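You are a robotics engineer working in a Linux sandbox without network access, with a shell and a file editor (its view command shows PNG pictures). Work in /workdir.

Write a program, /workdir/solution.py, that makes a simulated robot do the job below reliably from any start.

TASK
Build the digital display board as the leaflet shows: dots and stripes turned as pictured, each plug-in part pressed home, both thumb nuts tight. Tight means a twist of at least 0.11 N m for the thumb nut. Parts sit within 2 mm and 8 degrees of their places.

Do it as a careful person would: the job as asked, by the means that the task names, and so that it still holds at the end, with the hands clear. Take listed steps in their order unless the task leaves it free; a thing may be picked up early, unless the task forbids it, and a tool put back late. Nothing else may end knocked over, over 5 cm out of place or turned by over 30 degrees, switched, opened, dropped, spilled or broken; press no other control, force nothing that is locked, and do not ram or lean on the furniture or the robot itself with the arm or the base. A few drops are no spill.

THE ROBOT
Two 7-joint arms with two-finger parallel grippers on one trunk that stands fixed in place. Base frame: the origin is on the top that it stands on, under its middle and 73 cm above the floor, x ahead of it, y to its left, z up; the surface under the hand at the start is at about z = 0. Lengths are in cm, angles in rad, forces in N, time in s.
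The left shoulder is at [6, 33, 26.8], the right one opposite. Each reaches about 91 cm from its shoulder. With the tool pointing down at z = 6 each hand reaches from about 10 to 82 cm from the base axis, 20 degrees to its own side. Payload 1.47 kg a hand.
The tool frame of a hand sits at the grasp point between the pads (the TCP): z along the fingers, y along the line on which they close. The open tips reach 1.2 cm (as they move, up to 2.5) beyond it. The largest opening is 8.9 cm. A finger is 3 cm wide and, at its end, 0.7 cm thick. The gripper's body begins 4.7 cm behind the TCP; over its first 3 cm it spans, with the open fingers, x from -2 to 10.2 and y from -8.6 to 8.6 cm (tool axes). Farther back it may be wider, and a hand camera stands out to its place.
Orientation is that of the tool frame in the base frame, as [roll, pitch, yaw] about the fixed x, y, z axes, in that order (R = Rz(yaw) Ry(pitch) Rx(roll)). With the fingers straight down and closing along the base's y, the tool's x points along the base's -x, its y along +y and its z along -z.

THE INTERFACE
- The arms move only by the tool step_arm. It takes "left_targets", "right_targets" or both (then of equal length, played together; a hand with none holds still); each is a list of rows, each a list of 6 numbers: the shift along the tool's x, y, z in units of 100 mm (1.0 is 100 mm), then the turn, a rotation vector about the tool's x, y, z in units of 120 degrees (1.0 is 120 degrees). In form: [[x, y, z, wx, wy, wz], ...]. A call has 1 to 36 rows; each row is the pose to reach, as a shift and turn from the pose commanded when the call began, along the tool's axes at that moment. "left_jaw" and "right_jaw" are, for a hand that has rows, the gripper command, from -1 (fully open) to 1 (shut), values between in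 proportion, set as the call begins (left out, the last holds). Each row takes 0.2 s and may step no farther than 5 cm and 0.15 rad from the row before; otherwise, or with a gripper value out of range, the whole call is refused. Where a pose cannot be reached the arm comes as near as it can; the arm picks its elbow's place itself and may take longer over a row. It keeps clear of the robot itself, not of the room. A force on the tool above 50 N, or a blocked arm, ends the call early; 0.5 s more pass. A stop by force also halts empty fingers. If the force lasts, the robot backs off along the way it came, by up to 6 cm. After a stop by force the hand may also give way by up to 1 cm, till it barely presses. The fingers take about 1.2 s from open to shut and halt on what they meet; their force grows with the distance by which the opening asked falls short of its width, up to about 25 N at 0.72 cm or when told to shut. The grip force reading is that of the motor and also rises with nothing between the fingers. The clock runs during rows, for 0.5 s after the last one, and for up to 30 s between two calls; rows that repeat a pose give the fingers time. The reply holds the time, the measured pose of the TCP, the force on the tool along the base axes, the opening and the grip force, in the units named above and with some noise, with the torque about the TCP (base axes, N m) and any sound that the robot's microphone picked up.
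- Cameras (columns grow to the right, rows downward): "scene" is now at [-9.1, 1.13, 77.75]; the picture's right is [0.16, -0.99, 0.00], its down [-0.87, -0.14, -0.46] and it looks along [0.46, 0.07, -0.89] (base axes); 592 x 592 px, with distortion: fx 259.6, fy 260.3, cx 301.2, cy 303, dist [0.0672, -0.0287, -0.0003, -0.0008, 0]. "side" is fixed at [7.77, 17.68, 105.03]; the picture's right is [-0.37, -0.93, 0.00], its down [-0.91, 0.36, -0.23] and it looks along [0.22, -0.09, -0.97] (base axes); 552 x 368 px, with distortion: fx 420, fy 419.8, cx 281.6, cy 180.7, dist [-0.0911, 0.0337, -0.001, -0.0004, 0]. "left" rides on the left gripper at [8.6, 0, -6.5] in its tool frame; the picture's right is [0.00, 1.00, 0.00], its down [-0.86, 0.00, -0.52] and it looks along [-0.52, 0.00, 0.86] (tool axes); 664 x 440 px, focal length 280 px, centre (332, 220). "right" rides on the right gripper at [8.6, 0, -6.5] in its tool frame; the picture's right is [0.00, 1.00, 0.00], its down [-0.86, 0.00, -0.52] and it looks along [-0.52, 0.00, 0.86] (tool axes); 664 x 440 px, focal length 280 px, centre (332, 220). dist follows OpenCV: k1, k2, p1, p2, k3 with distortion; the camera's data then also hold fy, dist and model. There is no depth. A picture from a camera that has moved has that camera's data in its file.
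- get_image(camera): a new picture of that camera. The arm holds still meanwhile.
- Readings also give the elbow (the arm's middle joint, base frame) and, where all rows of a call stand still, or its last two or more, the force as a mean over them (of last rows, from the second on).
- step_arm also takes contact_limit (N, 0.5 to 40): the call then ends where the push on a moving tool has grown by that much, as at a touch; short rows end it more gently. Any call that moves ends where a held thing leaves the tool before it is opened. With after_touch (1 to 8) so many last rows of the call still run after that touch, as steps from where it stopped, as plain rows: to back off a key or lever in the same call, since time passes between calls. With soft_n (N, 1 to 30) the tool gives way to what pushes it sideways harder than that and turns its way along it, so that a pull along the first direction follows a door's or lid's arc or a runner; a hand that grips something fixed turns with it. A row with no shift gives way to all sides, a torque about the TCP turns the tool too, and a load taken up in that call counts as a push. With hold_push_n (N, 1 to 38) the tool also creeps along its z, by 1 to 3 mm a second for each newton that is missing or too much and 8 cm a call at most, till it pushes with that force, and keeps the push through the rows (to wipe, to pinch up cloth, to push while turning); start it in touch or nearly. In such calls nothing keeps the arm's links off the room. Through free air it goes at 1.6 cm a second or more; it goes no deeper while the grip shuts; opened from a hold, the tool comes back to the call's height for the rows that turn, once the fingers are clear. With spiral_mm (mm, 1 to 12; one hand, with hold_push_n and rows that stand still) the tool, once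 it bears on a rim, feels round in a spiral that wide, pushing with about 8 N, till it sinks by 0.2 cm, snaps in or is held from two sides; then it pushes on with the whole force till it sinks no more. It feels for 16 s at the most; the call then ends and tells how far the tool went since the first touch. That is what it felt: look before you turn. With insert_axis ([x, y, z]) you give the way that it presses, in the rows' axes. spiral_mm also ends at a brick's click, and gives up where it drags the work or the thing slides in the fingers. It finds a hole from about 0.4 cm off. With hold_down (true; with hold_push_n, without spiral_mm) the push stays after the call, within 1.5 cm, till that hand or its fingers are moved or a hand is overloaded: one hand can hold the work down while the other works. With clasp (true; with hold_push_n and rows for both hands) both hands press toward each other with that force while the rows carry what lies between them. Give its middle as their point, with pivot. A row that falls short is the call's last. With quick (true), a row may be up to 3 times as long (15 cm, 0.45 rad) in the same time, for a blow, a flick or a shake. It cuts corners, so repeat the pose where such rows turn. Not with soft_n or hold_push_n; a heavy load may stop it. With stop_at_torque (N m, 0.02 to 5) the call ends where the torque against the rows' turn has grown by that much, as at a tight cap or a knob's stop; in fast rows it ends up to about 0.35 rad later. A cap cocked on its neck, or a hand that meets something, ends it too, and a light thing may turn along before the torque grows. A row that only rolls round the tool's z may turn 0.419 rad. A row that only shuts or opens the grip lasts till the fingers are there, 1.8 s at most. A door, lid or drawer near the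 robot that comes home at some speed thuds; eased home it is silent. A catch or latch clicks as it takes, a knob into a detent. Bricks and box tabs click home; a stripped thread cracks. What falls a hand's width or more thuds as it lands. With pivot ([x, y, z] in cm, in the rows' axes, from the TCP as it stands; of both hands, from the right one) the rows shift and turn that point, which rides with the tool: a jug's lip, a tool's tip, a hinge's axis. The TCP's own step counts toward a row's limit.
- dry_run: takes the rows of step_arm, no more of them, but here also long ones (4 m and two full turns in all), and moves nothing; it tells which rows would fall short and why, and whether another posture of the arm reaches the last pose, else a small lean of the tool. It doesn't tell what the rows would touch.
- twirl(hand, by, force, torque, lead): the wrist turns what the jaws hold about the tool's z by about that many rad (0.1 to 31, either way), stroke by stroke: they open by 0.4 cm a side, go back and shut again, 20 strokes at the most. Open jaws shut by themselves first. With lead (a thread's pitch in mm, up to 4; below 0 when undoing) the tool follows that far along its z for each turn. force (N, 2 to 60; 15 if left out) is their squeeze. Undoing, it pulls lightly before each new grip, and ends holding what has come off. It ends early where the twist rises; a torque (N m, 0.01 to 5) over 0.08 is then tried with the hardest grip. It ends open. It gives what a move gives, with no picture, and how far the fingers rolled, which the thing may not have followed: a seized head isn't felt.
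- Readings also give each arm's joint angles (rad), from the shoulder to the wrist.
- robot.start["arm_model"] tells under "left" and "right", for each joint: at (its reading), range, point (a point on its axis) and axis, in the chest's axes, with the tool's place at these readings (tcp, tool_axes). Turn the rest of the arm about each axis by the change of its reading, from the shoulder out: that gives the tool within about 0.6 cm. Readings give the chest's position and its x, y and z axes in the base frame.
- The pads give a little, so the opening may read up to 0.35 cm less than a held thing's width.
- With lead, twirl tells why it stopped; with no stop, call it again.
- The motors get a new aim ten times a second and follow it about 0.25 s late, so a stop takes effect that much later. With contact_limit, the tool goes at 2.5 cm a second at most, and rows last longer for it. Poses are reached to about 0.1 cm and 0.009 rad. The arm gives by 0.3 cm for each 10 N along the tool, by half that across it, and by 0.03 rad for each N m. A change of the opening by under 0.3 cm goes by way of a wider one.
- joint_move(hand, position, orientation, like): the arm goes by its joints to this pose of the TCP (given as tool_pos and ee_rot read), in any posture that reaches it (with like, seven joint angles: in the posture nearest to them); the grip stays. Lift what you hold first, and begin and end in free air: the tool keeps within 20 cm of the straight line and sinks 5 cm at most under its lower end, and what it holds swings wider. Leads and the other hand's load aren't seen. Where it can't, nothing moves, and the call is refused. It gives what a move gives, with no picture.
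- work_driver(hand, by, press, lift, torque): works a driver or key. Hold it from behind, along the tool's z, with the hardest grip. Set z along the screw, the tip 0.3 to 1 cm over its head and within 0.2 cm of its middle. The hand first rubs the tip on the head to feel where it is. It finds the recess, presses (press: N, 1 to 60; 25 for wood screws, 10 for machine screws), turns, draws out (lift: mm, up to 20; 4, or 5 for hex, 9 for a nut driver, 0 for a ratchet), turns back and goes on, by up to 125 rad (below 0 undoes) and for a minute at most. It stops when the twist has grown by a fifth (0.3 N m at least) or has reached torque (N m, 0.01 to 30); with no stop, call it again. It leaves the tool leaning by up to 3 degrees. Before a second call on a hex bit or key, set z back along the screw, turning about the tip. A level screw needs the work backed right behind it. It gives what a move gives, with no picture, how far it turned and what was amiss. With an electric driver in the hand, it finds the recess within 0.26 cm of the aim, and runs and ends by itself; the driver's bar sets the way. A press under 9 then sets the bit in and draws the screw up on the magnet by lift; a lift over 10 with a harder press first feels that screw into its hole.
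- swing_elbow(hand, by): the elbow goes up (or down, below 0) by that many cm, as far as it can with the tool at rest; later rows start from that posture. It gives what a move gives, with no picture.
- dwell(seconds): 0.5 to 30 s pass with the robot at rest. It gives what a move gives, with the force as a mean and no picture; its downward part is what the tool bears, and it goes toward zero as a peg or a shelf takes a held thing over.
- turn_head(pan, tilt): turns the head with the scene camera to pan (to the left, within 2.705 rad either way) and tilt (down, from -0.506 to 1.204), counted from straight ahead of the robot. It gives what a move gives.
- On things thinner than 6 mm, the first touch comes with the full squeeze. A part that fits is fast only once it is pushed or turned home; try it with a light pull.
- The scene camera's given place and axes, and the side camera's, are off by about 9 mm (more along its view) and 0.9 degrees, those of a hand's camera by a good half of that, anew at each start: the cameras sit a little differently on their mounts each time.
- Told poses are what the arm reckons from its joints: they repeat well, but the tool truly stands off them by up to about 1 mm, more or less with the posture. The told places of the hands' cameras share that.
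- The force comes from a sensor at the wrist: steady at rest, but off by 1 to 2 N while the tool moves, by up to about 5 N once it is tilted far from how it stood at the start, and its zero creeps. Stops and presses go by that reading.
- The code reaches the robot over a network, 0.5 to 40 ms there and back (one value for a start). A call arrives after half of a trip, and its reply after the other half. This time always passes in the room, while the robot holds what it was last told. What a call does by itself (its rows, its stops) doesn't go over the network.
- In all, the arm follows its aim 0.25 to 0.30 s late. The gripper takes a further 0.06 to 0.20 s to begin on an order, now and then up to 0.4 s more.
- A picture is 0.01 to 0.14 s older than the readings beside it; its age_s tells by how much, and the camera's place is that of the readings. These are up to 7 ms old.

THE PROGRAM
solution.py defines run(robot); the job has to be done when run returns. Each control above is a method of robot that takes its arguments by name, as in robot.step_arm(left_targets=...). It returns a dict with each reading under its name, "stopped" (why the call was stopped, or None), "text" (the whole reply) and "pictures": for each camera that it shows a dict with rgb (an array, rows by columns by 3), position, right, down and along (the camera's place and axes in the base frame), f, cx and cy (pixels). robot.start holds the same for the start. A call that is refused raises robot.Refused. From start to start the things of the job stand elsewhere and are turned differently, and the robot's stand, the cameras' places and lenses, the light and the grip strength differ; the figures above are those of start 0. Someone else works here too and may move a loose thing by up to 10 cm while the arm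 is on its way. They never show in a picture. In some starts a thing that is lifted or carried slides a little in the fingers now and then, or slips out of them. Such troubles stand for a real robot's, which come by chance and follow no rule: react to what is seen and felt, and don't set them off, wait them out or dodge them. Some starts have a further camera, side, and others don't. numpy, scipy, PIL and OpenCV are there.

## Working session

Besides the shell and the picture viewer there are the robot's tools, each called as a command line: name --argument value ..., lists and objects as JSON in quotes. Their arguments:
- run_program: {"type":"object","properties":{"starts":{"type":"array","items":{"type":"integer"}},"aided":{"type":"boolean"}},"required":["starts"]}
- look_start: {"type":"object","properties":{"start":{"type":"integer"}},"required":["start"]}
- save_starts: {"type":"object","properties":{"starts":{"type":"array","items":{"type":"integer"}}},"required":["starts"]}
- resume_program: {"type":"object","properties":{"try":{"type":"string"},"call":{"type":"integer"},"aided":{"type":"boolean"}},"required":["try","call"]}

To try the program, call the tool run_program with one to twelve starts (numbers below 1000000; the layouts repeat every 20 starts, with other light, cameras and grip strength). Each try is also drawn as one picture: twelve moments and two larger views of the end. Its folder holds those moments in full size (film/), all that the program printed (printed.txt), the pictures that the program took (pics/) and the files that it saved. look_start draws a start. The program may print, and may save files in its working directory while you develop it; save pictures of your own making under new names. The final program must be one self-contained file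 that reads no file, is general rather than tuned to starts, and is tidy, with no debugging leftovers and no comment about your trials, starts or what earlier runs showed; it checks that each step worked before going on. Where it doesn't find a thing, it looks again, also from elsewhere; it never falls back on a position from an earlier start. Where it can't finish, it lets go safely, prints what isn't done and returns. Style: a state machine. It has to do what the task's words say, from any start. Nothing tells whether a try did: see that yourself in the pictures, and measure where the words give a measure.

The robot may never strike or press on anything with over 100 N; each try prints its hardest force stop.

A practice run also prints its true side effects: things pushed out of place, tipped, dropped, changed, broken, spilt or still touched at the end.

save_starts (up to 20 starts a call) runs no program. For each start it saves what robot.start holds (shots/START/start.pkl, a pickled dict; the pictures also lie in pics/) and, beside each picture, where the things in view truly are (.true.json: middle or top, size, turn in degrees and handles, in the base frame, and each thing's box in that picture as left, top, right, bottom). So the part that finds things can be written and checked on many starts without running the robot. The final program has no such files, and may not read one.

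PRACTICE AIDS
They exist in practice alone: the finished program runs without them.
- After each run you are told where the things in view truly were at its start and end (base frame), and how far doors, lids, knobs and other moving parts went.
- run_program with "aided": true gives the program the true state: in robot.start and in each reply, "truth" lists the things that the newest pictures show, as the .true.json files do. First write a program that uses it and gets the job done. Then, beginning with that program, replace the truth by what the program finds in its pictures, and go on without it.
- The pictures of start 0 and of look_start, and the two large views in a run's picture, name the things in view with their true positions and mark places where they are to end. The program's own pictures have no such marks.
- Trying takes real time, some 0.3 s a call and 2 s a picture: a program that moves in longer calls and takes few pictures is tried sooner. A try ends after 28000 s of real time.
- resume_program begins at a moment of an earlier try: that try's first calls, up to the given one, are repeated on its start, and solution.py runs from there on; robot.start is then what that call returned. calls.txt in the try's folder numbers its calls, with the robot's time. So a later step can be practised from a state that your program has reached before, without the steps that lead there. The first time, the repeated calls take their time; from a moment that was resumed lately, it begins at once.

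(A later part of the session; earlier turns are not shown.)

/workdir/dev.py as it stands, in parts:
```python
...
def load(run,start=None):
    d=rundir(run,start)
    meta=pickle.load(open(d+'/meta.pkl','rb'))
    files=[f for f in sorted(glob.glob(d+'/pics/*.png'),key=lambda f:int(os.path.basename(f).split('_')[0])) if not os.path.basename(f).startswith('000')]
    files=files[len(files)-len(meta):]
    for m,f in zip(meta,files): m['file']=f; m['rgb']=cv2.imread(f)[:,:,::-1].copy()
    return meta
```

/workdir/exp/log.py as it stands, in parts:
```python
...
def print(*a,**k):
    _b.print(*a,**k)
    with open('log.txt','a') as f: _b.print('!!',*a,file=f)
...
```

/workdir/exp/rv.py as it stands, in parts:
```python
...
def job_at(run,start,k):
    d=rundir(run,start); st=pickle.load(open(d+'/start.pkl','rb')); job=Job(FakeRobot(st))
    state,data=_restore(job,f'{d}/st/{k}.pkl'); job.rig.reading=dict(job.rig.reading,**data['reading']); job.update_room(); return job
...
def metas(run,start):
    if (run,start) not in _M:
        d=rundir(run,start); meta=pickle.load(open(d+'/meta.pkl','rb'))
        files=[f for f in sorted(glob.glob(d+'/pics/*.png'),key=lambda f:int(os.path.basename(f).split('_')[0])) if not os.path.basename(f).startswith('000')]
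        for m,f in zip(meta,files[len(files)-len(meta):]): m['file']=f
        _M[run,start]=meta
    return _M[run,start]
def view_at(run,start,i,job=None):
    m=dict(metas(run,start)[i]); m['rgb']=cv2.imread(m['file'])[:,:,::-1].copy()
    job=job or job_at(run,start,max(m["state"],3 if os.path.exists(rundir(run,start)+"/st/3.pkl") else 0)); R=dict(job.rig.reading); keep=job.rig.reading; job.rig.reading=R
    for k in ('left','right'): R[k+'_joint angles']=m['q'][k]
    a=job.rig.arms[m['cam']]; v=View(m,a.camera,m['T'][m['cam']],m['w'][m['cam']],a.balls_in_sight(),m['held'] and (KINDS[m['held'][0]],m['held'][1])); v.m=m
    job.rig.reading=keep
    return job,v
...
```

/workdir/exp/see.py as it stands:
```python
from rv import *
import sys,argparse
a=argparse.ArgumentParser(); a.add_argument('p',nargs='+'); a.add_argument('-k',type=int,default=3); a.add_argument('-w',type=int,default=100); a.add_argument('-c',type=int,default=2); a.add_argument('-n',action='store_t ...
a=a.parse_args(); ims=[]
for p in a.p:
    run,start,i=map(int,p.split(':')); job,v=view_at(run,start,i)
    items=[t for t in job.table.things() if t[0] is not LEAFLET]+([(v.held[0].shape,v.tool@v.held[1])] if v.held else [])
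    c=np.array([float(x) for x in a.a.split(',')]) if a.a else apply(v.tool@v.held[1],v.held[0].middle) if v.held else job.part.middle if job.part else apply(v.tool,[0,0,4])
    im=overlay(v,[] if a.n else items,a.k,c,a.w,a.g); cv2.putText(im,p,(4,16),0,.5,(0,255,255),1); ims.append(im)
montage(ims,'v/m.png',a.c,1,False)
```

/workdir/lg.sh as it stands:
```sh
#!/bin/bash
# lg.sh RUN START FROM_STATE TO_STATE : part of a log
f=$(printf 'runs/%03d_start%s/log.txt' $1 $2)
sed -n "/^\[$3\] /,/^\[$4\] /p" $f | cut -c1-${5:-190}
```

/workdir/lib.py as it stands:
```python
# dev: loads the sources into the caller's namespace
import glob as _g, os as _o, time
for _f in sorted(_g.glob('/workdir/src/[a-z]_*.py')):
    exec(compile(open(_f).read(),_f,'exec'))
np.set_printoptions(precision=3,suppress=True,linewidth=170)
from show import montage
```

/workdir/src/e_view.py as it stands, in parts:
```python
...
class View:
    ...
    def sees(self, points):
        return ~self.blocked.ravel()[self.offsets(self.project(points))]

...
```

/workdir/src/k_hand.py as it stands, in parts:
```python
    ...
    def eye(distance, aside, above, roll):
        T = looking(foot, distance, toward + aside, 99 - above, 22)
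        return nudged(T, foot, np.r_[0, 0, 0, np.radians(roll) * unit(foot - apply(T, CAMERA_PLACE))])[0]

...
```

View /workdir/v/m.png

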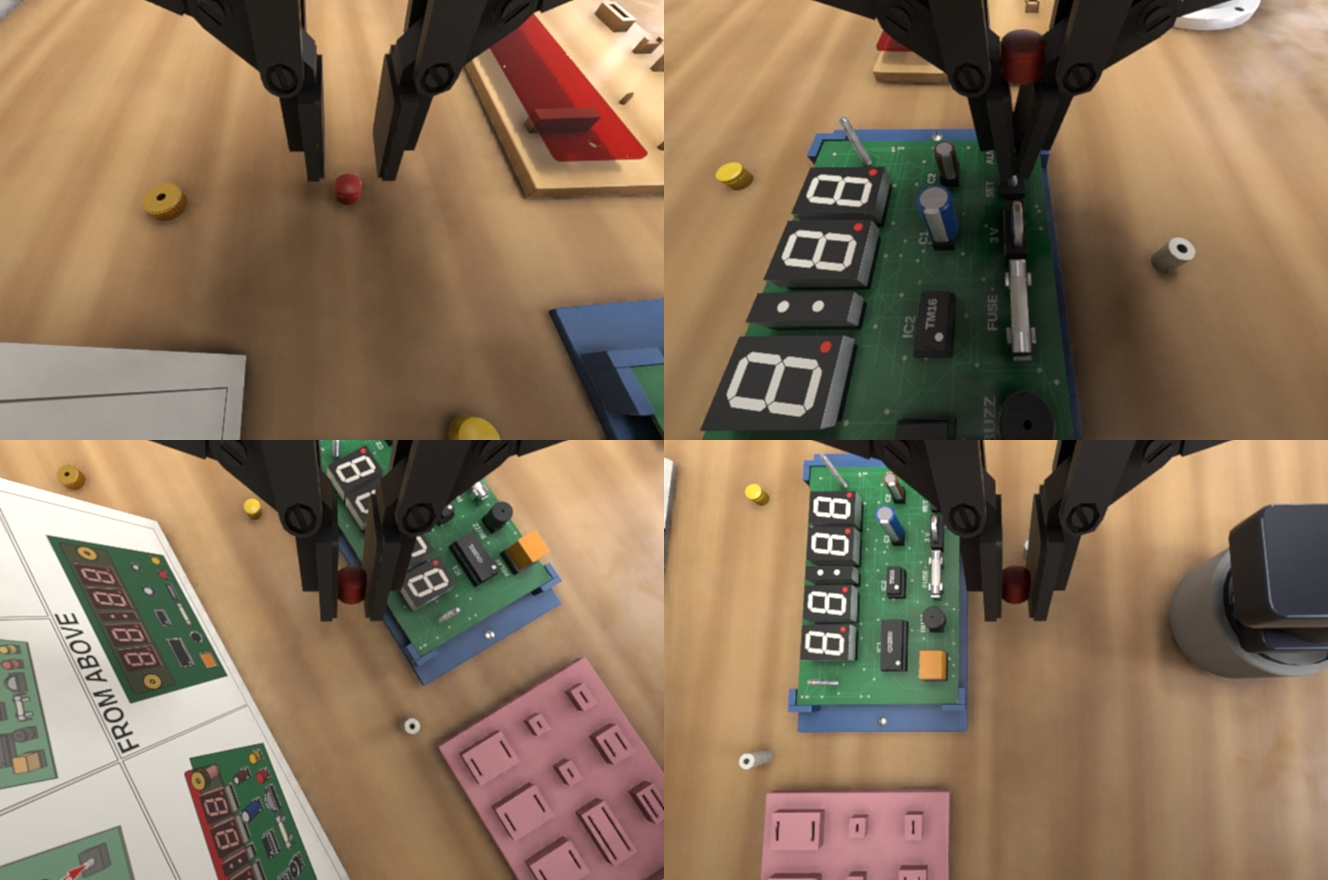

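```bash
cd /workdir; grep -n '^\[\|^!!\|^  \. \(push\|spiral\|review\|track\|load\|shows\|press\)' runs/029_start73/log.txt | sed -n '/left nut/,$p' | cut -d: -f2- | head -90 | cut -c1-150
```

```text
[149] call 703 INSPECT left nut 
  . review nut -> nut [ 13.58 -43.81   0.36] up 1.00 yaw 4 m 3.7 s 0.69 l 0 moved [0.02 0.02 0.  ]
[150] call 707 PLAN left nut 
[151] call 707 PICK left nut right cost 4.2 w 1.8 gap 0.45 79/30/0 > 120/30/0 seats=True at [ 13.6 -43.8   0. ]
  . track [ 0.01 -0.    0.  ] m 3.8 s 0.68
[152] call 714 SEAT left nut 
  . push 0.03 False
[153] call 723 VERIFY left nut 
  . shows [ 0.05 -0.01  0.  ] m 0.0 s 0.58
[154] call 724 CHOOSE left nut 
[155] call 724 TIGHTEN left nut 
  . shows [ 0.04 -0.02  0.  ] m 0.4 s 0.85
[156] call 733 CHOOSE left nut 
[157] call 733 INSPECT right nut 
  . review nut -> nut [  8.14 -42.64   0.36] up 1.00 yaw 1 m 3.5 s 0.68 l 0 moved [ 0.06 -0.05  0.  ]
[158] call 741 PLAN right nut 
[159] call 741 PICK right nut right cost 5.5 w 1.8 gap 0.45 136/52/0 > -120/52/0 seats=True at [  8.1 -42.6   0.7]
!! right nut: the right arm did not get through: it fell short
[160] call 746 RECOVER right nut 
[161] call 747 CHOOSE right nut 
[162] call 747 INSPECT right nut 
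  . review nut -> nut [  8.1  -42.6    0.36] up 1.00 yaw -4 m 3.6 s 0.74 l 0 moved [-0.05  0.03  0.  ]
[163] call 751 PLAN right nut 
[164] call 751 PICK right nut right cost 6.2 w 1.8 gap 0.45 101/52/0 > -120/52/0 seats=True at [  8.1 -42.6   0.7]
!! right nut: the right arm finds no free way to [  8.3 -43.5   7.7]
[165] call 752 RECOVER right nut 
[166] call 752 CHOOSE right nut 
[167] call 752 INSPECT right nut 
  . review nut -> nut [  8.1  -42.61   0.36] up 1.00 yaw 1 m 3.5 s 0.67 l 0 moved [ 0.01 -0.01  0.  ]
[168] call 756 PLAN right nut 
[169] call 756 PICK right nut right cost 5.8 w 1.8 gap 0.45 76/52/0 > -120/52/0 seats=True at [  8.1 -42.6   0.7]
  . track [0.04 0.   0.  ] m 1.9 s 0.73
[170] call 768 SEAT right nut 
!! right nut: the part slipped out of the fingers
[171] call 771 RECOVER right nut 
[172] call 773 CHOOSE right nut 
[173] call 773 SEARCH right nut 
[174] call 777 CHOOSE right nut 
[175] call 777 INSPECT right nut 
  . review nut -> nut [ 32.47 -33.93   1.36] up 1.00 yaw -7 m 3.2 s 0.63 l 0 moved [-0.05 -0.01  0.  ]
[176] call 787 PLAN right nut 
[177] call 787 PICK right nut right cost 1.9 w 1.8 gap 0.45 173/0/0 > 0/0/0 seats=True at [ 32.5 -33.9   1. ]
  . track [0.09 0.02 0.  ] m 3.7 s 0.83
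[178] call 794 SEAT right nut 
!! right nut: the part slipped out of the fingers
[179] call 795 RECOVER right nut 
[180] call 797 CHOOSE right nut 
[181] call 797 SEARCH right nut 
[182] call 801 CHOOSE right nut 
[183] call 801 INSPECT right nut 
  . review nut -> nut [ 34.6  -26.73   0.36] up 1.00 yaw -5 m 4.4 s 0.60 l 0 moved [-0.   -0.01  0.  ]
[184] call 807 PLAN right nut 
[185] call 807 PICK right nut right cost 2.5 w 1.8 gap 0.45 85/15/0 > -120/15/0 seats=True at [ 34.6 -26.7   0.7]
  . track [-0.01 -0.01  0.  ] m 2.9 s 0.73
[186] call 814 SEAT right nut 
  . push -0.32 False
[187] call 822 VERIFY right nut 
  . shows [-0.02 -0.1   0.  ] m 0.0 s 0.84
[188] call 823 CHOOSE right nut 
[189] call 823 TIGHTEN right nut 
  . shows [-0.02 -0.02  0.  ] m 0.0 s 0.81
!! right nut: the nut is not tight yet (None)
[190] call 837 RECOVER right nut 
[191] call 838 CHOOSE right nut 
[192] call 838 TIGHTEN right nut 
  . shows [ 0.01 -0.04  0.  ] m 0.0 s 0.81
!! right nut: the nut is not tight yet (None)
[193] call 853 RECOVER right nut 
[194] call 854 CHOOSE right nut 
[195] call 854 TIGHTEN right nut 
  . shows [-0.   -0.01  0.  ] m 0.0 s 0.83
!! right nut: the nut is not tight yet (None)
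[196] call 869 RECOVER right nut 
[197] call 870 CHOOSE right nut 
[198] call 870 TIGHTEN right nut 
  . shows [-0.01 -0.05  0.  ] m 0.0 s 0.83
!! right nut: the nut is not tight yet (None)
[199] call 885 RECOVER right nut 
[200] call 886 CHOOSE right nut 
[201] call 886 TIGHTEN right nut 
  . shows [0.07 0.06 0.  ] m 0.0 s 0.80
!! right nut: the nut is not tight yet (None)
[202] call 901 RECOVER right nut 
[203] call 902 CHOOSE right nut 
[204] call 902 TIGHTEN right nut 
  . shows [0.08 0.03 0.  ] m 0.0 s 0.79
!! right nut: the nut is not tight yet (None)
[205] call 917 RECOVER right nut 
[206] call 918 CHOOSE right nut 
[207] call 918 TIGHTEN right nut 
```

```bash
cd /workdir; ./lg.sh 29 73 185 193 260; ./lg.sh 29 73 152 156 260
```

```text
[185] call 807 PICK right nut right cost 2.5 w 1.8 gap 0.45 85/15/0 > -120/15/0 seats=True at [ 34.6 -26.7   0.7]
   #808 1522 st r4 jaw=0.39 p=[34.56,-26.15,7.72] F=[0.0,-0.2,-0.9] w=2.68  
   #809 1524 st r7 lim=6 p=[34.54,-26.14,5.06] F=[-0.4,-0.4,-0.7] w=2.68  
   #810 1526 st r3  p=[34.55,-26.14,5.08] F=[-0.4,-0.5,-0.6] w=2.68  
   #811 pic 171 right e=[-0.1   0.02  0.02] [-2 -1 -2]
  . track [-0.01 -0.01  0.  ] m 2.9 s 0.73
   #812 1528 st r10 lim=4 p=[34.67,-26.16,2.86] F=[-0.4,-0.3,-0.6] w=2.68  
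   #813 1530 st r2 jaw=1.0 p=[34.69,-26.17,2.87] F=[-0.5,-0.5,-0.5] w=1.64  
   #814 1532 st r7  p=[34.67,-26.2,5.34] F=[-0.5,-0.8,-1.0] w=1.64  
[186] call 814 SEAT right nut 
   #815 1533 st r2  p=[34.67,-26.23,10.97] F=[-0.2,-1.2,-1.3] w=1.64  
   #816 1538 jo r0 dq=0.07 p=[36.05,-21.19,10.97] F=[-0.4,-0.2,-0.8] w=1.64  
   #817 1539 st r3  p=[36.02,-21.2,8.03] F=[-0.4,-0.5,-0.7] w=1.64  
   #818 pic 172 right e=[-0.01 -0.03  0.01] [-1 -1  0]
   #819 1541 st r6  p=[36.05,-21.1,7.77] F=[-0.2,-0.7,-0.6] w=1.64  
   #820 1546 st r22 lim=4 p=[36.03,-21.15,6.45] F=[-0.3,-0.7,-1.0] w=1.64  
  . push -0.32 False
   #821 1547 st r2 jaw=0.53 p=[36.03,-21.15,6.44] F=[-0.3,-0.4,-0.6] w=2.08  
   #822 1549 st r5  p=[36.08,-21.1,9.01] F=[-0.6,-0.5,-0.6] w=2.08  
[187] call 822 VERIFY right nut 
   #823 pic 173 right e=[0.06 0.07 0.03] [-1 -1  2]
  . shows [-0.02 -0.1   0.  ] m 0.0 s 0.84
[188] call 823 CHOOSE right nut 
[189] call 823 TIGHTEN right nut 
   #824 1554 st r23 jaw=0.37 p=[36.28,-20.69,8.74] F=[-0.4,-0.4,-0.8] w=2.8  
   #825 pic 174 right e=[-0.04 -0.03 -0.  ] [ 1  0 -3]
   #826 1557 st r9 lim=5 p=[36.28,-20.61,6.54] F=[-0.3,-0.3,-0.8] w=2.8  
   #827 1618 tw r0 by=31 lea=0.7 tor=0.16 p=[36.23,-20.68,6.5] F=[-0.5,-0.2,-0.6] w=2.76  fingers rolled: 18.85 | strokes: 7
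   #828 1619 st r2 lim=5 p=[36.25,-20.56,6.34] F=[-0.6,-0.2,-0.7] w=2.76  
   #829 1678 tw r0 by=31 lea=0.7 tor=0.16 p=[36.28,-20.6,6.15] F=[-0.5,-0.4,-0.6] w=2.68  fingers rolled: 15.708 | strokes: 6
   #830 1679 st r2 lim=5 p=[36.27,-20.59,6.15] F=[-0.7,-0.3,-0.7] w=2.68  
   #831 1750 tw r0 by=31 lea=0.7 tor=0.16 p=[36.27,-20.58,6.08] F=[-0.8,-0.3,-0.7] w=2.76  fingers rolled: 18.85 | strokes: 7
   #832 1750 st r2 lim=5 p=[36.25,-20.6,6.14] F=[-0.7,-0.1,-0.6] w=2.76  
   #833 1810 tw r0 by=31 lea=0.7 tor=0.16 p=[36.36,-20.65,6.06] F=[-0.7,-0.2,-0.6] w=2.76  fingers rolled: 15.708 | strokes: 6
   #834 1811 st r2 lim=5 p=[36.22,-20.61,6.15] F=[-0.6,0.0,-0.6] w=2.76  
   #835 1871 tw r0 by=31 lea=0.7 tor=0.16 p=[36.24,-20.66,6.06] F=[-0.3,-0.2,-0.8] w=2.68  fingers rolled: 15.708 | strokes: 6
   #836 1872 st r6  p=[36.27,-20.61,9.06] F=[-0.8,-0.1,-0.7] w=2.68  
   #837 pic 175 right e=[0.03 0.05 0.  ] [-1 -1  0]
  . shows [-0.02 -0.02  0.  ] m 0.0 s 0.81
!! right nut: the nut is not tight yet (None)
[190] call 837 RECOVER right nut 
   #838 1873 st r1  p=[36.24,-20.65,10.99] F=[-0.9,-0.1,-0.7] w=2.68  
[191] call 838 CHOOSE right nut 
[192] call 838 TIGHTEN right nut 
   #839 1878 st r22 jaw=0.37 p=[36.22,-20.8,10.94] F=[-0.8,-0.4,-0.7] w=2.76  
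   #840 1880 st r5 jaw=0.37 p=[36.29,-20.79,8.41] F=[-0.3,-0.4,-0.4] w=2.76  
   #841 pic 176 right e=[ 0.01 -0.1   0.02] [ 0  3 -1]
   #842 1882 st r9 lim=5 p=[36.26,-20.62,6.18] F=[-0.8,-0.4,-0.7] w=2.76  
   #843 1944 tw r0 by=31 lea=0.7 tor=0.16 p=[36.19,-20.7,6.07] F=[-0.9,0.0,-0.5] w=2.6  fingers rolled: 18.85 | strokes: 7
   #844 1945 st r2 lim=5 p=[36.19,-20.69,6.18] F=[-0.7,-0.4,-0.7] w=2.6  
   #845 2005 tw r0 by=31 lea=0.7 tor=0.16 p=[36.25,-20.7,6.04] F=[-1.1,-0.3,-0.7] w=2.6  fingers rolled: 16.406 | strokes: 6
   #846 2006 st r2 lim=5 p=[36.26,-20.72,6.15] F=[-1.1,-0.5,-0.4] w=2.6  
   #847 2065 tw r0 by=31 lea=0.7 tor=0.16 p=[36.29,-20.78,6.06] F=[-0.6,-0.2,-1.0] w=2.6  fingers rolled: 15.708 | strokes: 6
   #848 2066 st r2 lim=5 p=[36.2,-20.76,6.16] F=[-0.7,-0.5,-0.7] w=2.6  
   #849 2126 tw r0 by=31 lea=0.7 tor=0.16 p=[36.24,-20.81,6.08] F=[-0.8,-0.6,-0.6] w=2.6  fingers rolled: 15.708 | strokes: 6
   #850 2127 st r2 lim=5 p=[36.28,-20.69,6.17] F=[-1.0,-0.8,-0.4] w=2.6  
   #851 2186 tw r0 by=31 lea=0.7 tor=0.16 p=[36.38,-20.74,6.03] F=[-1.1,-0.7,-0.4] w=2.6  fingers rolled: 15.708 | strokes: 6
   #852 2188 st r6  p=[36.39,-20.72,9.03] F=[-0.9,-1.0,-0.5] w=2.6  
   #853 pic 177 right e=[ 0.01  0.02 -0.  ] [ 0 -2 -2]
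  . shows [ 0.01 -0.04  0.  ] m 0.0 s 0.81
!! right nut: the nut is not tight yet (None)
[193] call 853 RECOVER right nut 
[152] call 714 SEAT left nut 
   #715 1211 st r2  p=[13.55,-43.75,10.87] F=[0.1,-0.4,-0.7] w=1.8  
   #716 1213 jo r0 dq=0.01 p=[32.54,-37.23,13.14] F=[-0.3,-0.8,-0.4] w=1.8  
   #717 1215 jo r0 dq=0.13 p=[36.22,-4.76,10.9] F=[-0.2,-0.7,-1.0] w=1.8  
   #718 1217 st r3  p=[36.32,-4.77,8.14] F=[-0.2,-0.1,-0.5] w=1.8  
   #719 pic 151 right e=[0.04 0.   0.  ] [-4 -1 -5]
   #720 1218 st r6  p=[36.24,-4.78,7.85] F=[0.0,-0.6,-0.2] w=1.8  
   #721 1222 st r22 lim=4 p=[36.21,-4.78,6.92] F=[0.0,-0.3,0.1] w=1.8 row 17: touch 
  . push 0.03 False
   #722 1224 st r2 jaw=0.5 p=[36.2,-4.78,6.92] F=[-0.2,-0.6,0.0] w=2.2  
   #723 1225 st r5  p=[36.15,-4.77,9.45] F=[-0.1,-0.6,-0.5] w=2.2  
[153] call 723 VERIFY left nut 
   #724 pic 152 right e=[-0.07 -0.02  0.03] [ 5 -1  4]
  . shows [ 0.05 -0.01  0.  ] m 0.0 s 0.58
[154] call 724 CHOOSE left nut 
[155] call 724 TIGHTEN left nut 
   #725 1231 st r23 jaw=0.37 p=[36.29,-4.87,10.97] F=[-0.4,-0.1,-0.2] w=2.8  
   #726 1233 st r8 jaw=0.37 p=[36.31,-4.9,8.71] F=[-0.4,-0.5,-0.4] w=2.8  
   #727 pic 153 right e=[ 0.05 -0.01 -0.03] [ 0  0 -2]
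   #728 1235 st r9 lim=5 p=[36.26,-4.87,6.52] F=[0.1,-0.5,-0.2] w=2.8  
   #729 1305 tw r0 by=31 lea=0.7 tor=0.16 p=[36.32,-4.89,6.29] F=[-0.3,-0.7,-0.4] w=2.6  fingers rolled: 19.199 | strokes: 7
   #730 1306 st r2 lim=5 p=[36.21,-4.84,6.39] F=[0.2,-0.6,-0.7] w=2.6  
   #731 1384 tw r0 by=31 lea=0.7 tor=0.16 p=[36.35,-4.89,6.18] F=[-0.1,-0.7,-0.5] w=2.6 the twist at the wrist rose to the torque asked for fingers rolled: 18.239 | strokes: 8
   #732 1385 st r6  p=[36.36,-4.88,9.19] F=[0.0,-0.9,-0.5] w=2.6  
   #733 pic 154 right e=[0.01 0.01 0.01] [0 0 0]
  . shows [ 0.04 -0.02  0.  ] m 0.4 s 0.85
[156] call 733 CHOOSE left nut 
```

```bash
cd /workdir; ./py exp/see.py 29:73:172 29:73:173 29:73:174 29:73:175 29:73:152 29:73:154 -w 55 -k 4 -c 3 -n -a 36.2,-20.6,4 -g 0.6; cp v/m.png v/m1.png; grep -n 'review nut' runs/029_start73/log.txt | tail -2; ./lg.sh 29 73 183 184
```

```text
1068:  . review nut -> nut [ 32.47 -33.93   1.36] up 1.00 yaw -7 m 3.2 s 0.63 l 0 moved [-0.05 -0.01  0.  ]
1099:  . review nut -> nut [ 34.6  -26.73   0.36] up 1.00 yaw -5 m 4.4 s 0.60 l 0 moved [-0.   -0.01  0.  ]
[183] call 801 INSPECT right nut 
   #802 1514 jo r0 dq=0.00 p=[30.39,-27.59,12.01] F=[-0.7,-0.7,-1.0] w=0.0  
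   #803 1516 jo r0 dq=0.03 p=[30.0,-32.22,10.99] F=[-0.3,-0.5,-0.6] w=0.0  
   #804 1519 st r4 jaw=-1.0 p=[30.0,-32.2,7.32] F=[-0.5,-0.4,-0.6] w=8.88  
   #805 pic 169 right e=[0.   0.01 0.02] [0 0 0]
   #806 1520 st r4  p=[39.09,-32.39,7.27] F=[-0.7,-0.6,-0.5] w=8.88  
   #807 pic 170 right e=[ 0.09 -0.01 -0.03] [1 0 0]
  . review nut -> nut [ 34.6  -26.73   0.36] up 1.00 yaw -5 m 4.4 s 0.60 l 0 moved [-0.   -0.01  0.  ]
[184] call 807 PLAN right nut 
```

View /workdir/v/m1.png

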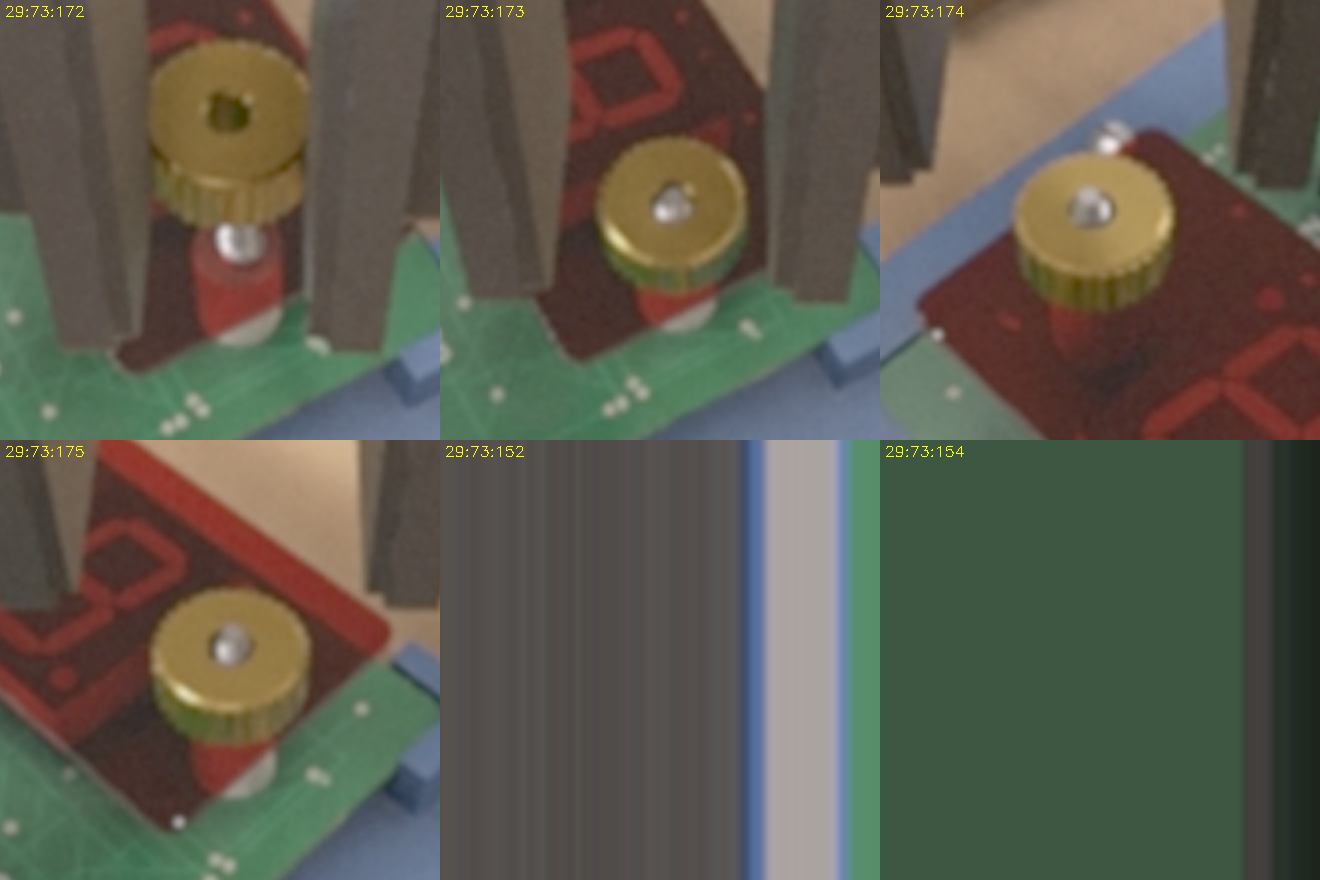

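```bash
cd /workdir; ./py exp/see.py 29:73:172 29:73:151 29:73:171 29:73:169 29:73:170 29:73:160  -w 42 -k 5 -c 3 -g 0.6; cat > /tmp/a.py <<'E'
from rv import *
for i,m in enumerate(metas(29,73)):
    if i>145 and i<176:
        print(i,m['tag'],[ {k:v for k,v in t.items() if k not in ('box',)} for t in (m['truth'] or []) if 'nut' in t['name']])
E
./py /tmp/a.py | cut -c1-250
```

```text
146 SEAT pane []
147 VERIFY pane []
148 INSPECT left nut []
149 INSPECT left nut []
150 PICK left nut []
151 SEAT left nut []
152 VERIFY left nut []
153 TIGHTEN left nut []
154 TIGHTEN left nut []
155 INSPECT right nut []
156 INSPECT right nut []
157 INSPECT right nut []
158 INSPECT right nut []
159 INSPECT right nut []
160 INSPECT right nut []
161 PICK right nut []
162 SEARCH right nut []
163 SEARCH right nut []
164 INSPECT right nut []
165 INSPECT right nut []
166 PICK right nut []
167 SEARCH right nut []
168 SEARCH right nut []
169 INSPECT right nut []
170 INSPECT right nut []
171 PICK right nut []
172 SEAT right nut []
173 VERIFY right nut []
174 TIGHTEN right nut []
175 TIGHTEN right nut []
```

View /workdir/v/m.png

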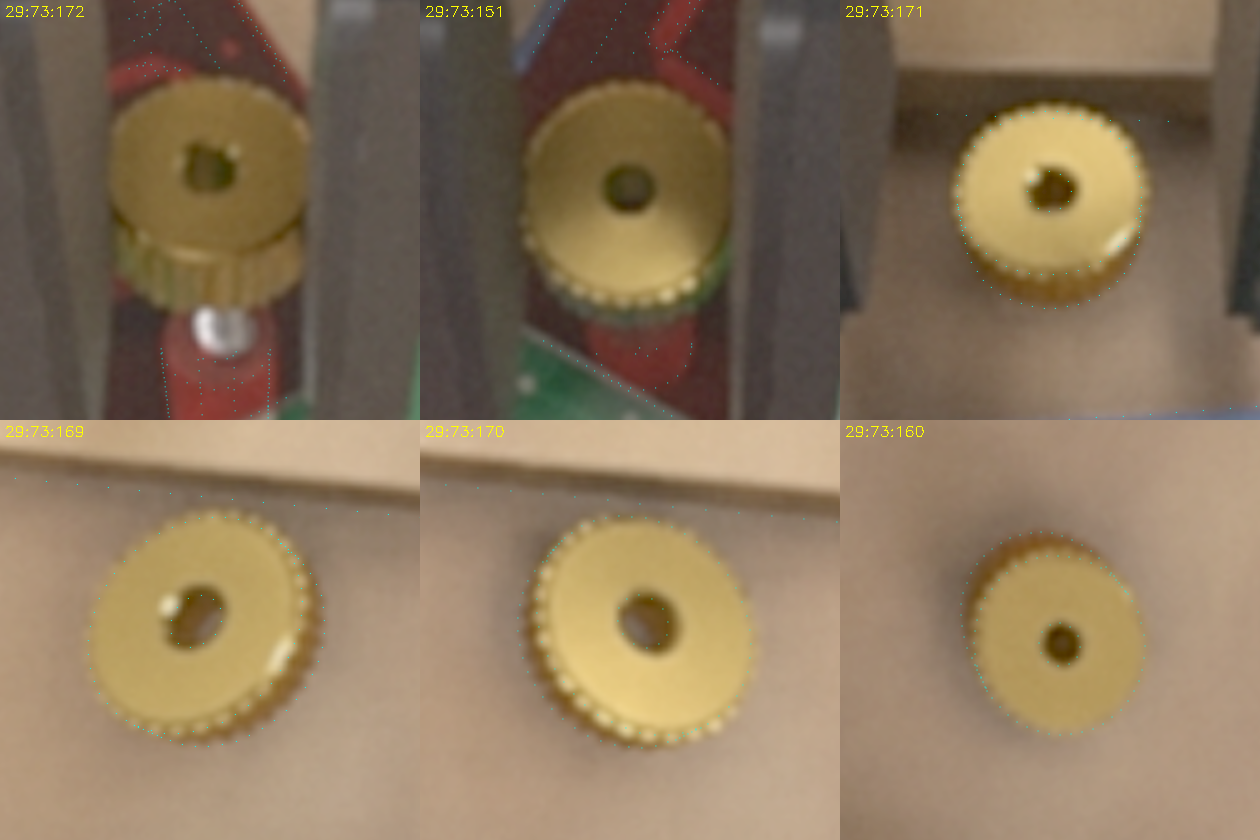

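```bash
cd /workdir; grep -n 'review.*-> spacer' runs/02[4-9]*/log.txt | grep -v 'up 1.00' | cut -c1-170; grep -h 'review.*-> spacer' runs/02[4-9]*/log.txt | grep -c 'up 1.00'; grep -n 'review.*-> nut' runs/02[4-9]*/log.txt | grep -v 'up 1.00' | cut -c1-170; cat > /tmp/a.py <<'E'
import json,glob
for s in range(20):
    seen={}
    for f in glob.glob(f'shots/{s}/pics/*.true.json')+glob.glob(f'shots/{s}/*.true.json'):
        d=json.load(open(f)); d=d if isinstance(d,list) else d.get('things',d)
        for t in d:
            if 'spacer' in t['name']: seen[tuple(round(x) for x in t['centre'][:2])]=t['centre'][2]
    print(s,list(seen.values()),end='; ')
E
python3 /tmp/a.py; echo; grep -n '^\[\|^!!\|^  \. \(push\|spiral\|review\|track\|load\|shows\|press\)' runs/029_start77/log.txt | sed -n '/brown/,$p' | cut -d: -f2- | head -40 | cut -c1-150
```

```text
runs/024_start33/log.txt:524:  . review spacer -> spacer [44.82 -5.81  0.55] up 0.00 yaw 161 m 5.8 s 0.76 l 0 moved [-0.08 -0.03  0.  ]
36
0 []; 1 [0.9, 0.9]; 2 [0.9, 0.9]; 3 [0.9, 0.9]; 4 [0.9, 0.9]; 5 [0.9, 0.9]; 6 [0.9, 0.9]; 7 [0.9]; 8 [0.9, 0.9]; 9 [0.9, 0.9]; 10 [0.9, 0.9]; 11 [0.9, 0.9]; 12 [0.9, 0.9]; 13 [0.9, 0.9]; 14 [1.9, 0.9]; 15 [0.9, 0.9]; 16 [0.9, 0.9]; 17 [0.9, 1.9]; 18 [1.9, 0.9]; 19 [0.9, 0.9]; 
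[66] call 279 SEARCH brown capacitor 
!! brown capacitor: no brown capacitor is in sight
[67] call 279 RECOVER brown capacitor 
[68] call 280 CHOOSE brown capacitor 
[69] call 280 SEARCH brown capacitor 
[70] call 280 SURVEY brown capacitor 
[71] call 308 CHOOSE brown capacitor 
[72] call 308 SEARCH brown capacitor 
[73] call 308 INSPECT brown capacitor 
  . review cell -> cell [ 20.53 -34.32  -0.38] up -0.79 yaw 150 m 1.0 s 0.24 l 1 moved [-0.77 -0.3  -1.5 ]
[74] call 315 CHOOSE brown capacitor 
[75] call 315 SEARCH brown capacitor 
[76] call 319 CHOOSE brown capacitor 
[77] call 319 INSPECT brown capacitor 
  . review brown capacitor -> brown capacitor [ 21.38 -30.65   2.14] up 0.80 yaw -133 m -0.6 s 0.19 l 1 moved [ 0.02  0.23 -0.24]
[78] call 327 CHOOSE brown capacitor 
[79] call 327 SEARCH brown capacitor 
[80] call 336 CHOOSE brown capacitor 
[81] call 336 INSPECT brown capacitor 
  . review brown capacitor -> brown capacitor [ 21.28 -30.94   2.17] up 0.74 yaw 37 m -0.9 s 0.28 l 1 moved [-0.06 -0.1  -0.22]
[82] call 344 CHOOSE brown capacitor 
[83] call 344 SEARCH brown capacitor 
[84] call 353 CHOOSE brown capacitor 
[85] call 353 INSPECT brown capacitor 
  . review brown capacitor -> brown capacitor [ 21.17 -30.53   1.87] up 0.92 yaw 55 m -0.6 s 0.12 l 1 moved [-0.34  0.32 -0.58]
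[86] call 361 CHOOSE brown capacitor 
[87] call 361 SEARCH brown capacitor 
[88] call 370 CHOOSE brown capacitor 
[89] call 370 INSPECT brown capacitor 
  . review brown capacitor -> brown capacitor [ 21.15 -30.75   2.15] up 0.87 yaw -105 m -0.6 s 0.17 l 1 moved [-0.36  0.16 -0.27]
[90] call 378 CHOOSE brown capacitor 
[91] call 378 SEARCH brown capacitor 
[92] call 387 CHOOSE brown capacitor 
[93] call 387 INSPECT brown capacitor 
  . review brown capacitor -> brown capacitor [ 21.22 -30.74   2.4 ] up 0.41 yaw 74 m -0.8 s 0.28 l 1 moved [-0.12  0.12  0.18]
[94] call 395 CHOOSE brown capacitor 
[95] call 395 SEARCH brown capacitor 
[96] call 404 CHOOSE brown capacitor 
[97] call 404 INSPECT brown capacitor 
  . review brown capacitor -> fuse [ 21.06 -31.66   2.34] up 0.10 yaw 166 m 0.1 s 0.23 l 1 moved [-0.05 -0.94  0.04]
```

```bash
cd /workdir; cat > /tmp/a.py <<'E'
from rv import *
M=metas(29,77); p=np.array([34.7,27.5,2.2]); job=job_at(29,77,66)
for i,m in enumerate(M[:75]):
    _,v=view_at(29,77,i,job)
    if v.sees(p[None])[0] and np.linalg.norm(v.eye[:3,3]-p)<30: print(i,m['tag'],round(np.linalg.norm(v.eye[:3,3]-p)),end='; ')
print()
for k in (3,66,71): 
    job=job_at(29,77,k); print(k,[(q.kind.name,q.middle.round(1).tolist(),round(q.belief,1)) for q in job.table.loose if q.middle[1]>15])
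E
./py /tmp/a.py; grep -n '^\[' runs/024_start33/log.txt | grep spacer | head -30 | cut -c1-140; sed -n 515,526p runs/024_start33/log.txt | cut -c1-120
```

```text
4 CALIBRATE  28; 5 CALIBRATE  22; 8 CALIBRATE  23; 26 INSPECT digit 2 15; 30 INSPECT digit 3 19; 31 INSPECT digit 3 19; 32 PICK digit 3 23; 33 SEARCH digit 3 19; 34 SEARCH digit 3 19; 35 INSPECT digit 3 18; 36 INSPECT digit 3 16; 37 PICK digit 3 20; 41 SURVEY digit 4 21; 43 SURVEY digit 4 27; 44 SURVEY digit 4 25; 52 INSPECT digit 4 20; 53 INSPECT digit 4 25; 54 PICK digit 4 26; 56 INSPECT digit 4 16; 65 INSPECT long chip 21; 66 INSPECT long chip 21; 
3 []
66 [('blue capacitor', [35.3, 38.3, 0.6], np.float64(2.2)), ('buzzer', [22.2, 33.3, 1.0], np.float64(3.9)), ('relay', [23.3, 24.7, 1.3], np.float64(2.8))]
71 [('buzzer', [22.1, 33.3, 1.0], np.float64(4.0)), ('blue capacitor', [35.3, 38.3, 0.6], np.float64(2.5)), ('relay', [23.3, 24.7, 1.3], np.float64(2.6))]
439:[62] call 326 INSPECT left spacer 
445:[63] call 330 PLAN left spacer 
446:[64] call 330 PICK left spacer right cost 2.1 w 1.1 gap 0.45 174/0/0 > -90/0/0 seats=True at [ 25.  -43.5   0. ]
457:[65] call 339 SEAT left spacer 
468:[66] call 346 VERIFY left spacer 
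476:[67] call 351 PRESS left spacer 
478:[68] call 351 RECOVER left spacer 
480:[69] call 352 CHOOSE left spacer 
481:[70] call 352 SEARCH left spacer 
486:[71] call 356 CHOOSE left spacer 
487:[72] call 356 INSPECT left spacer 
494:[73] call 361 PLAN left spacer 
495:[74] call 361 PICK left spacer right cost 2.5 w 1.1 gap 0.45 180/7/0 > 90/7/0 seats=True at [ 24.  -37.    1.7]
506:[75] call 370 SEAT left spacer 
515:[76] call 377 VERIFY left spacer 
518:[77] call 378 CHOOSE left spacer 
519:[78] call 378 INSPECT right spacer 
525:[79] call 382 PLAN right spacer 
526:[80] call 382 PICK right spacer right cost 7.5 w 1.1 gap 0.45 71/60/0 > -90/-30/0 seats=True at [45.1 -5.   0.5]
535:[81] call 389 SEAT right spacer 
547:[82] call 398 VERIFY right spacer 
550:[83] call 399 CHOOSE right spacer 
[76] call 377 VERIFY left spacer 
   #378 pic 90 right e=[-0.01  0.01  0.02] [-3 -2  5]
  . shows [ 0. -0.  0.] m 1.9 s 0.80
[77] call 378 CHOOSE left spacer 
[78] call 378 INSPECT right spacer 
   #379 721 st r8 jaw=-1.0 p=[38.78,-9.68,7.32] F=[-0.3,0.3,0.2] w=8.84  
   #380 pic 91 right e=[-0.04 -0.04 -0.05] [4 7 0]
   #381 723 st r4  p=[47.43,-12.51,7.42] F=[0.2,0.1,0.1] w=8.84  
   #382 pic 92 right e=[0.09 0.05 0.05] [-1 -2 -2]
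  . review spacer -> spacer [44.82 -5.81  0.55] up 0.00 yaw 161 m 5.8 s 0.76 l 0 moved [-0.08 -0.03  0.  ]
[79] call 382 PLAN right spacer 
[80] call 382 PICK right spacer right cost 7.5 w 1.1 gap 0.45 71/60/0 > -90/-30/0 seats=True at [45.1 -5.   0.5]
```

```bash
cd /workdir; ./py exp/see.py 29:77:5 29:77:26 29:77:36 29:77:41 29:77:56 29:77:65 -w 45 -k 4 -c 3 -a 34.7,27.5,2.2; cp v/m.png v/m1.png; grep -n '#.* pic 8[6-9]\|pic 9[0-6]' runs/024_start33/log.txt | cut -c1-40 | tr '\n' ' '; ./py exp/see.py 24:33:86 24:33:88 24:33:89 24:33:91 24:33:92 24:33:94  -w 36 -k 5 -c 3 -n -g 1.1
```

```text
490:   #359 pic 86 right e=[-0.06  0.01  492:   #361 pic 87 right e=[ 0.06 -0.05  501:   #367 pic 88 right e=[-0.05 -0.03  509:   #373 pic 89 right e=[ 0.05  0.04  516:   #378 pic 90 right e=[-0.01  0.01  521:   #380 pic 91 right e=[-0.04 -0.04  523:   #382 pic 92 right e=[0.09 0.05 0. 530:   #386 pic 93 right e=[-0.07 -0.02  541:   #394 pic 94 right e=[-0.02 -0.07  548:   #399 pic 95 right e=[-0.01  0.05  554:   #402 pic 96 right e=[ 0.06  0.06  
```

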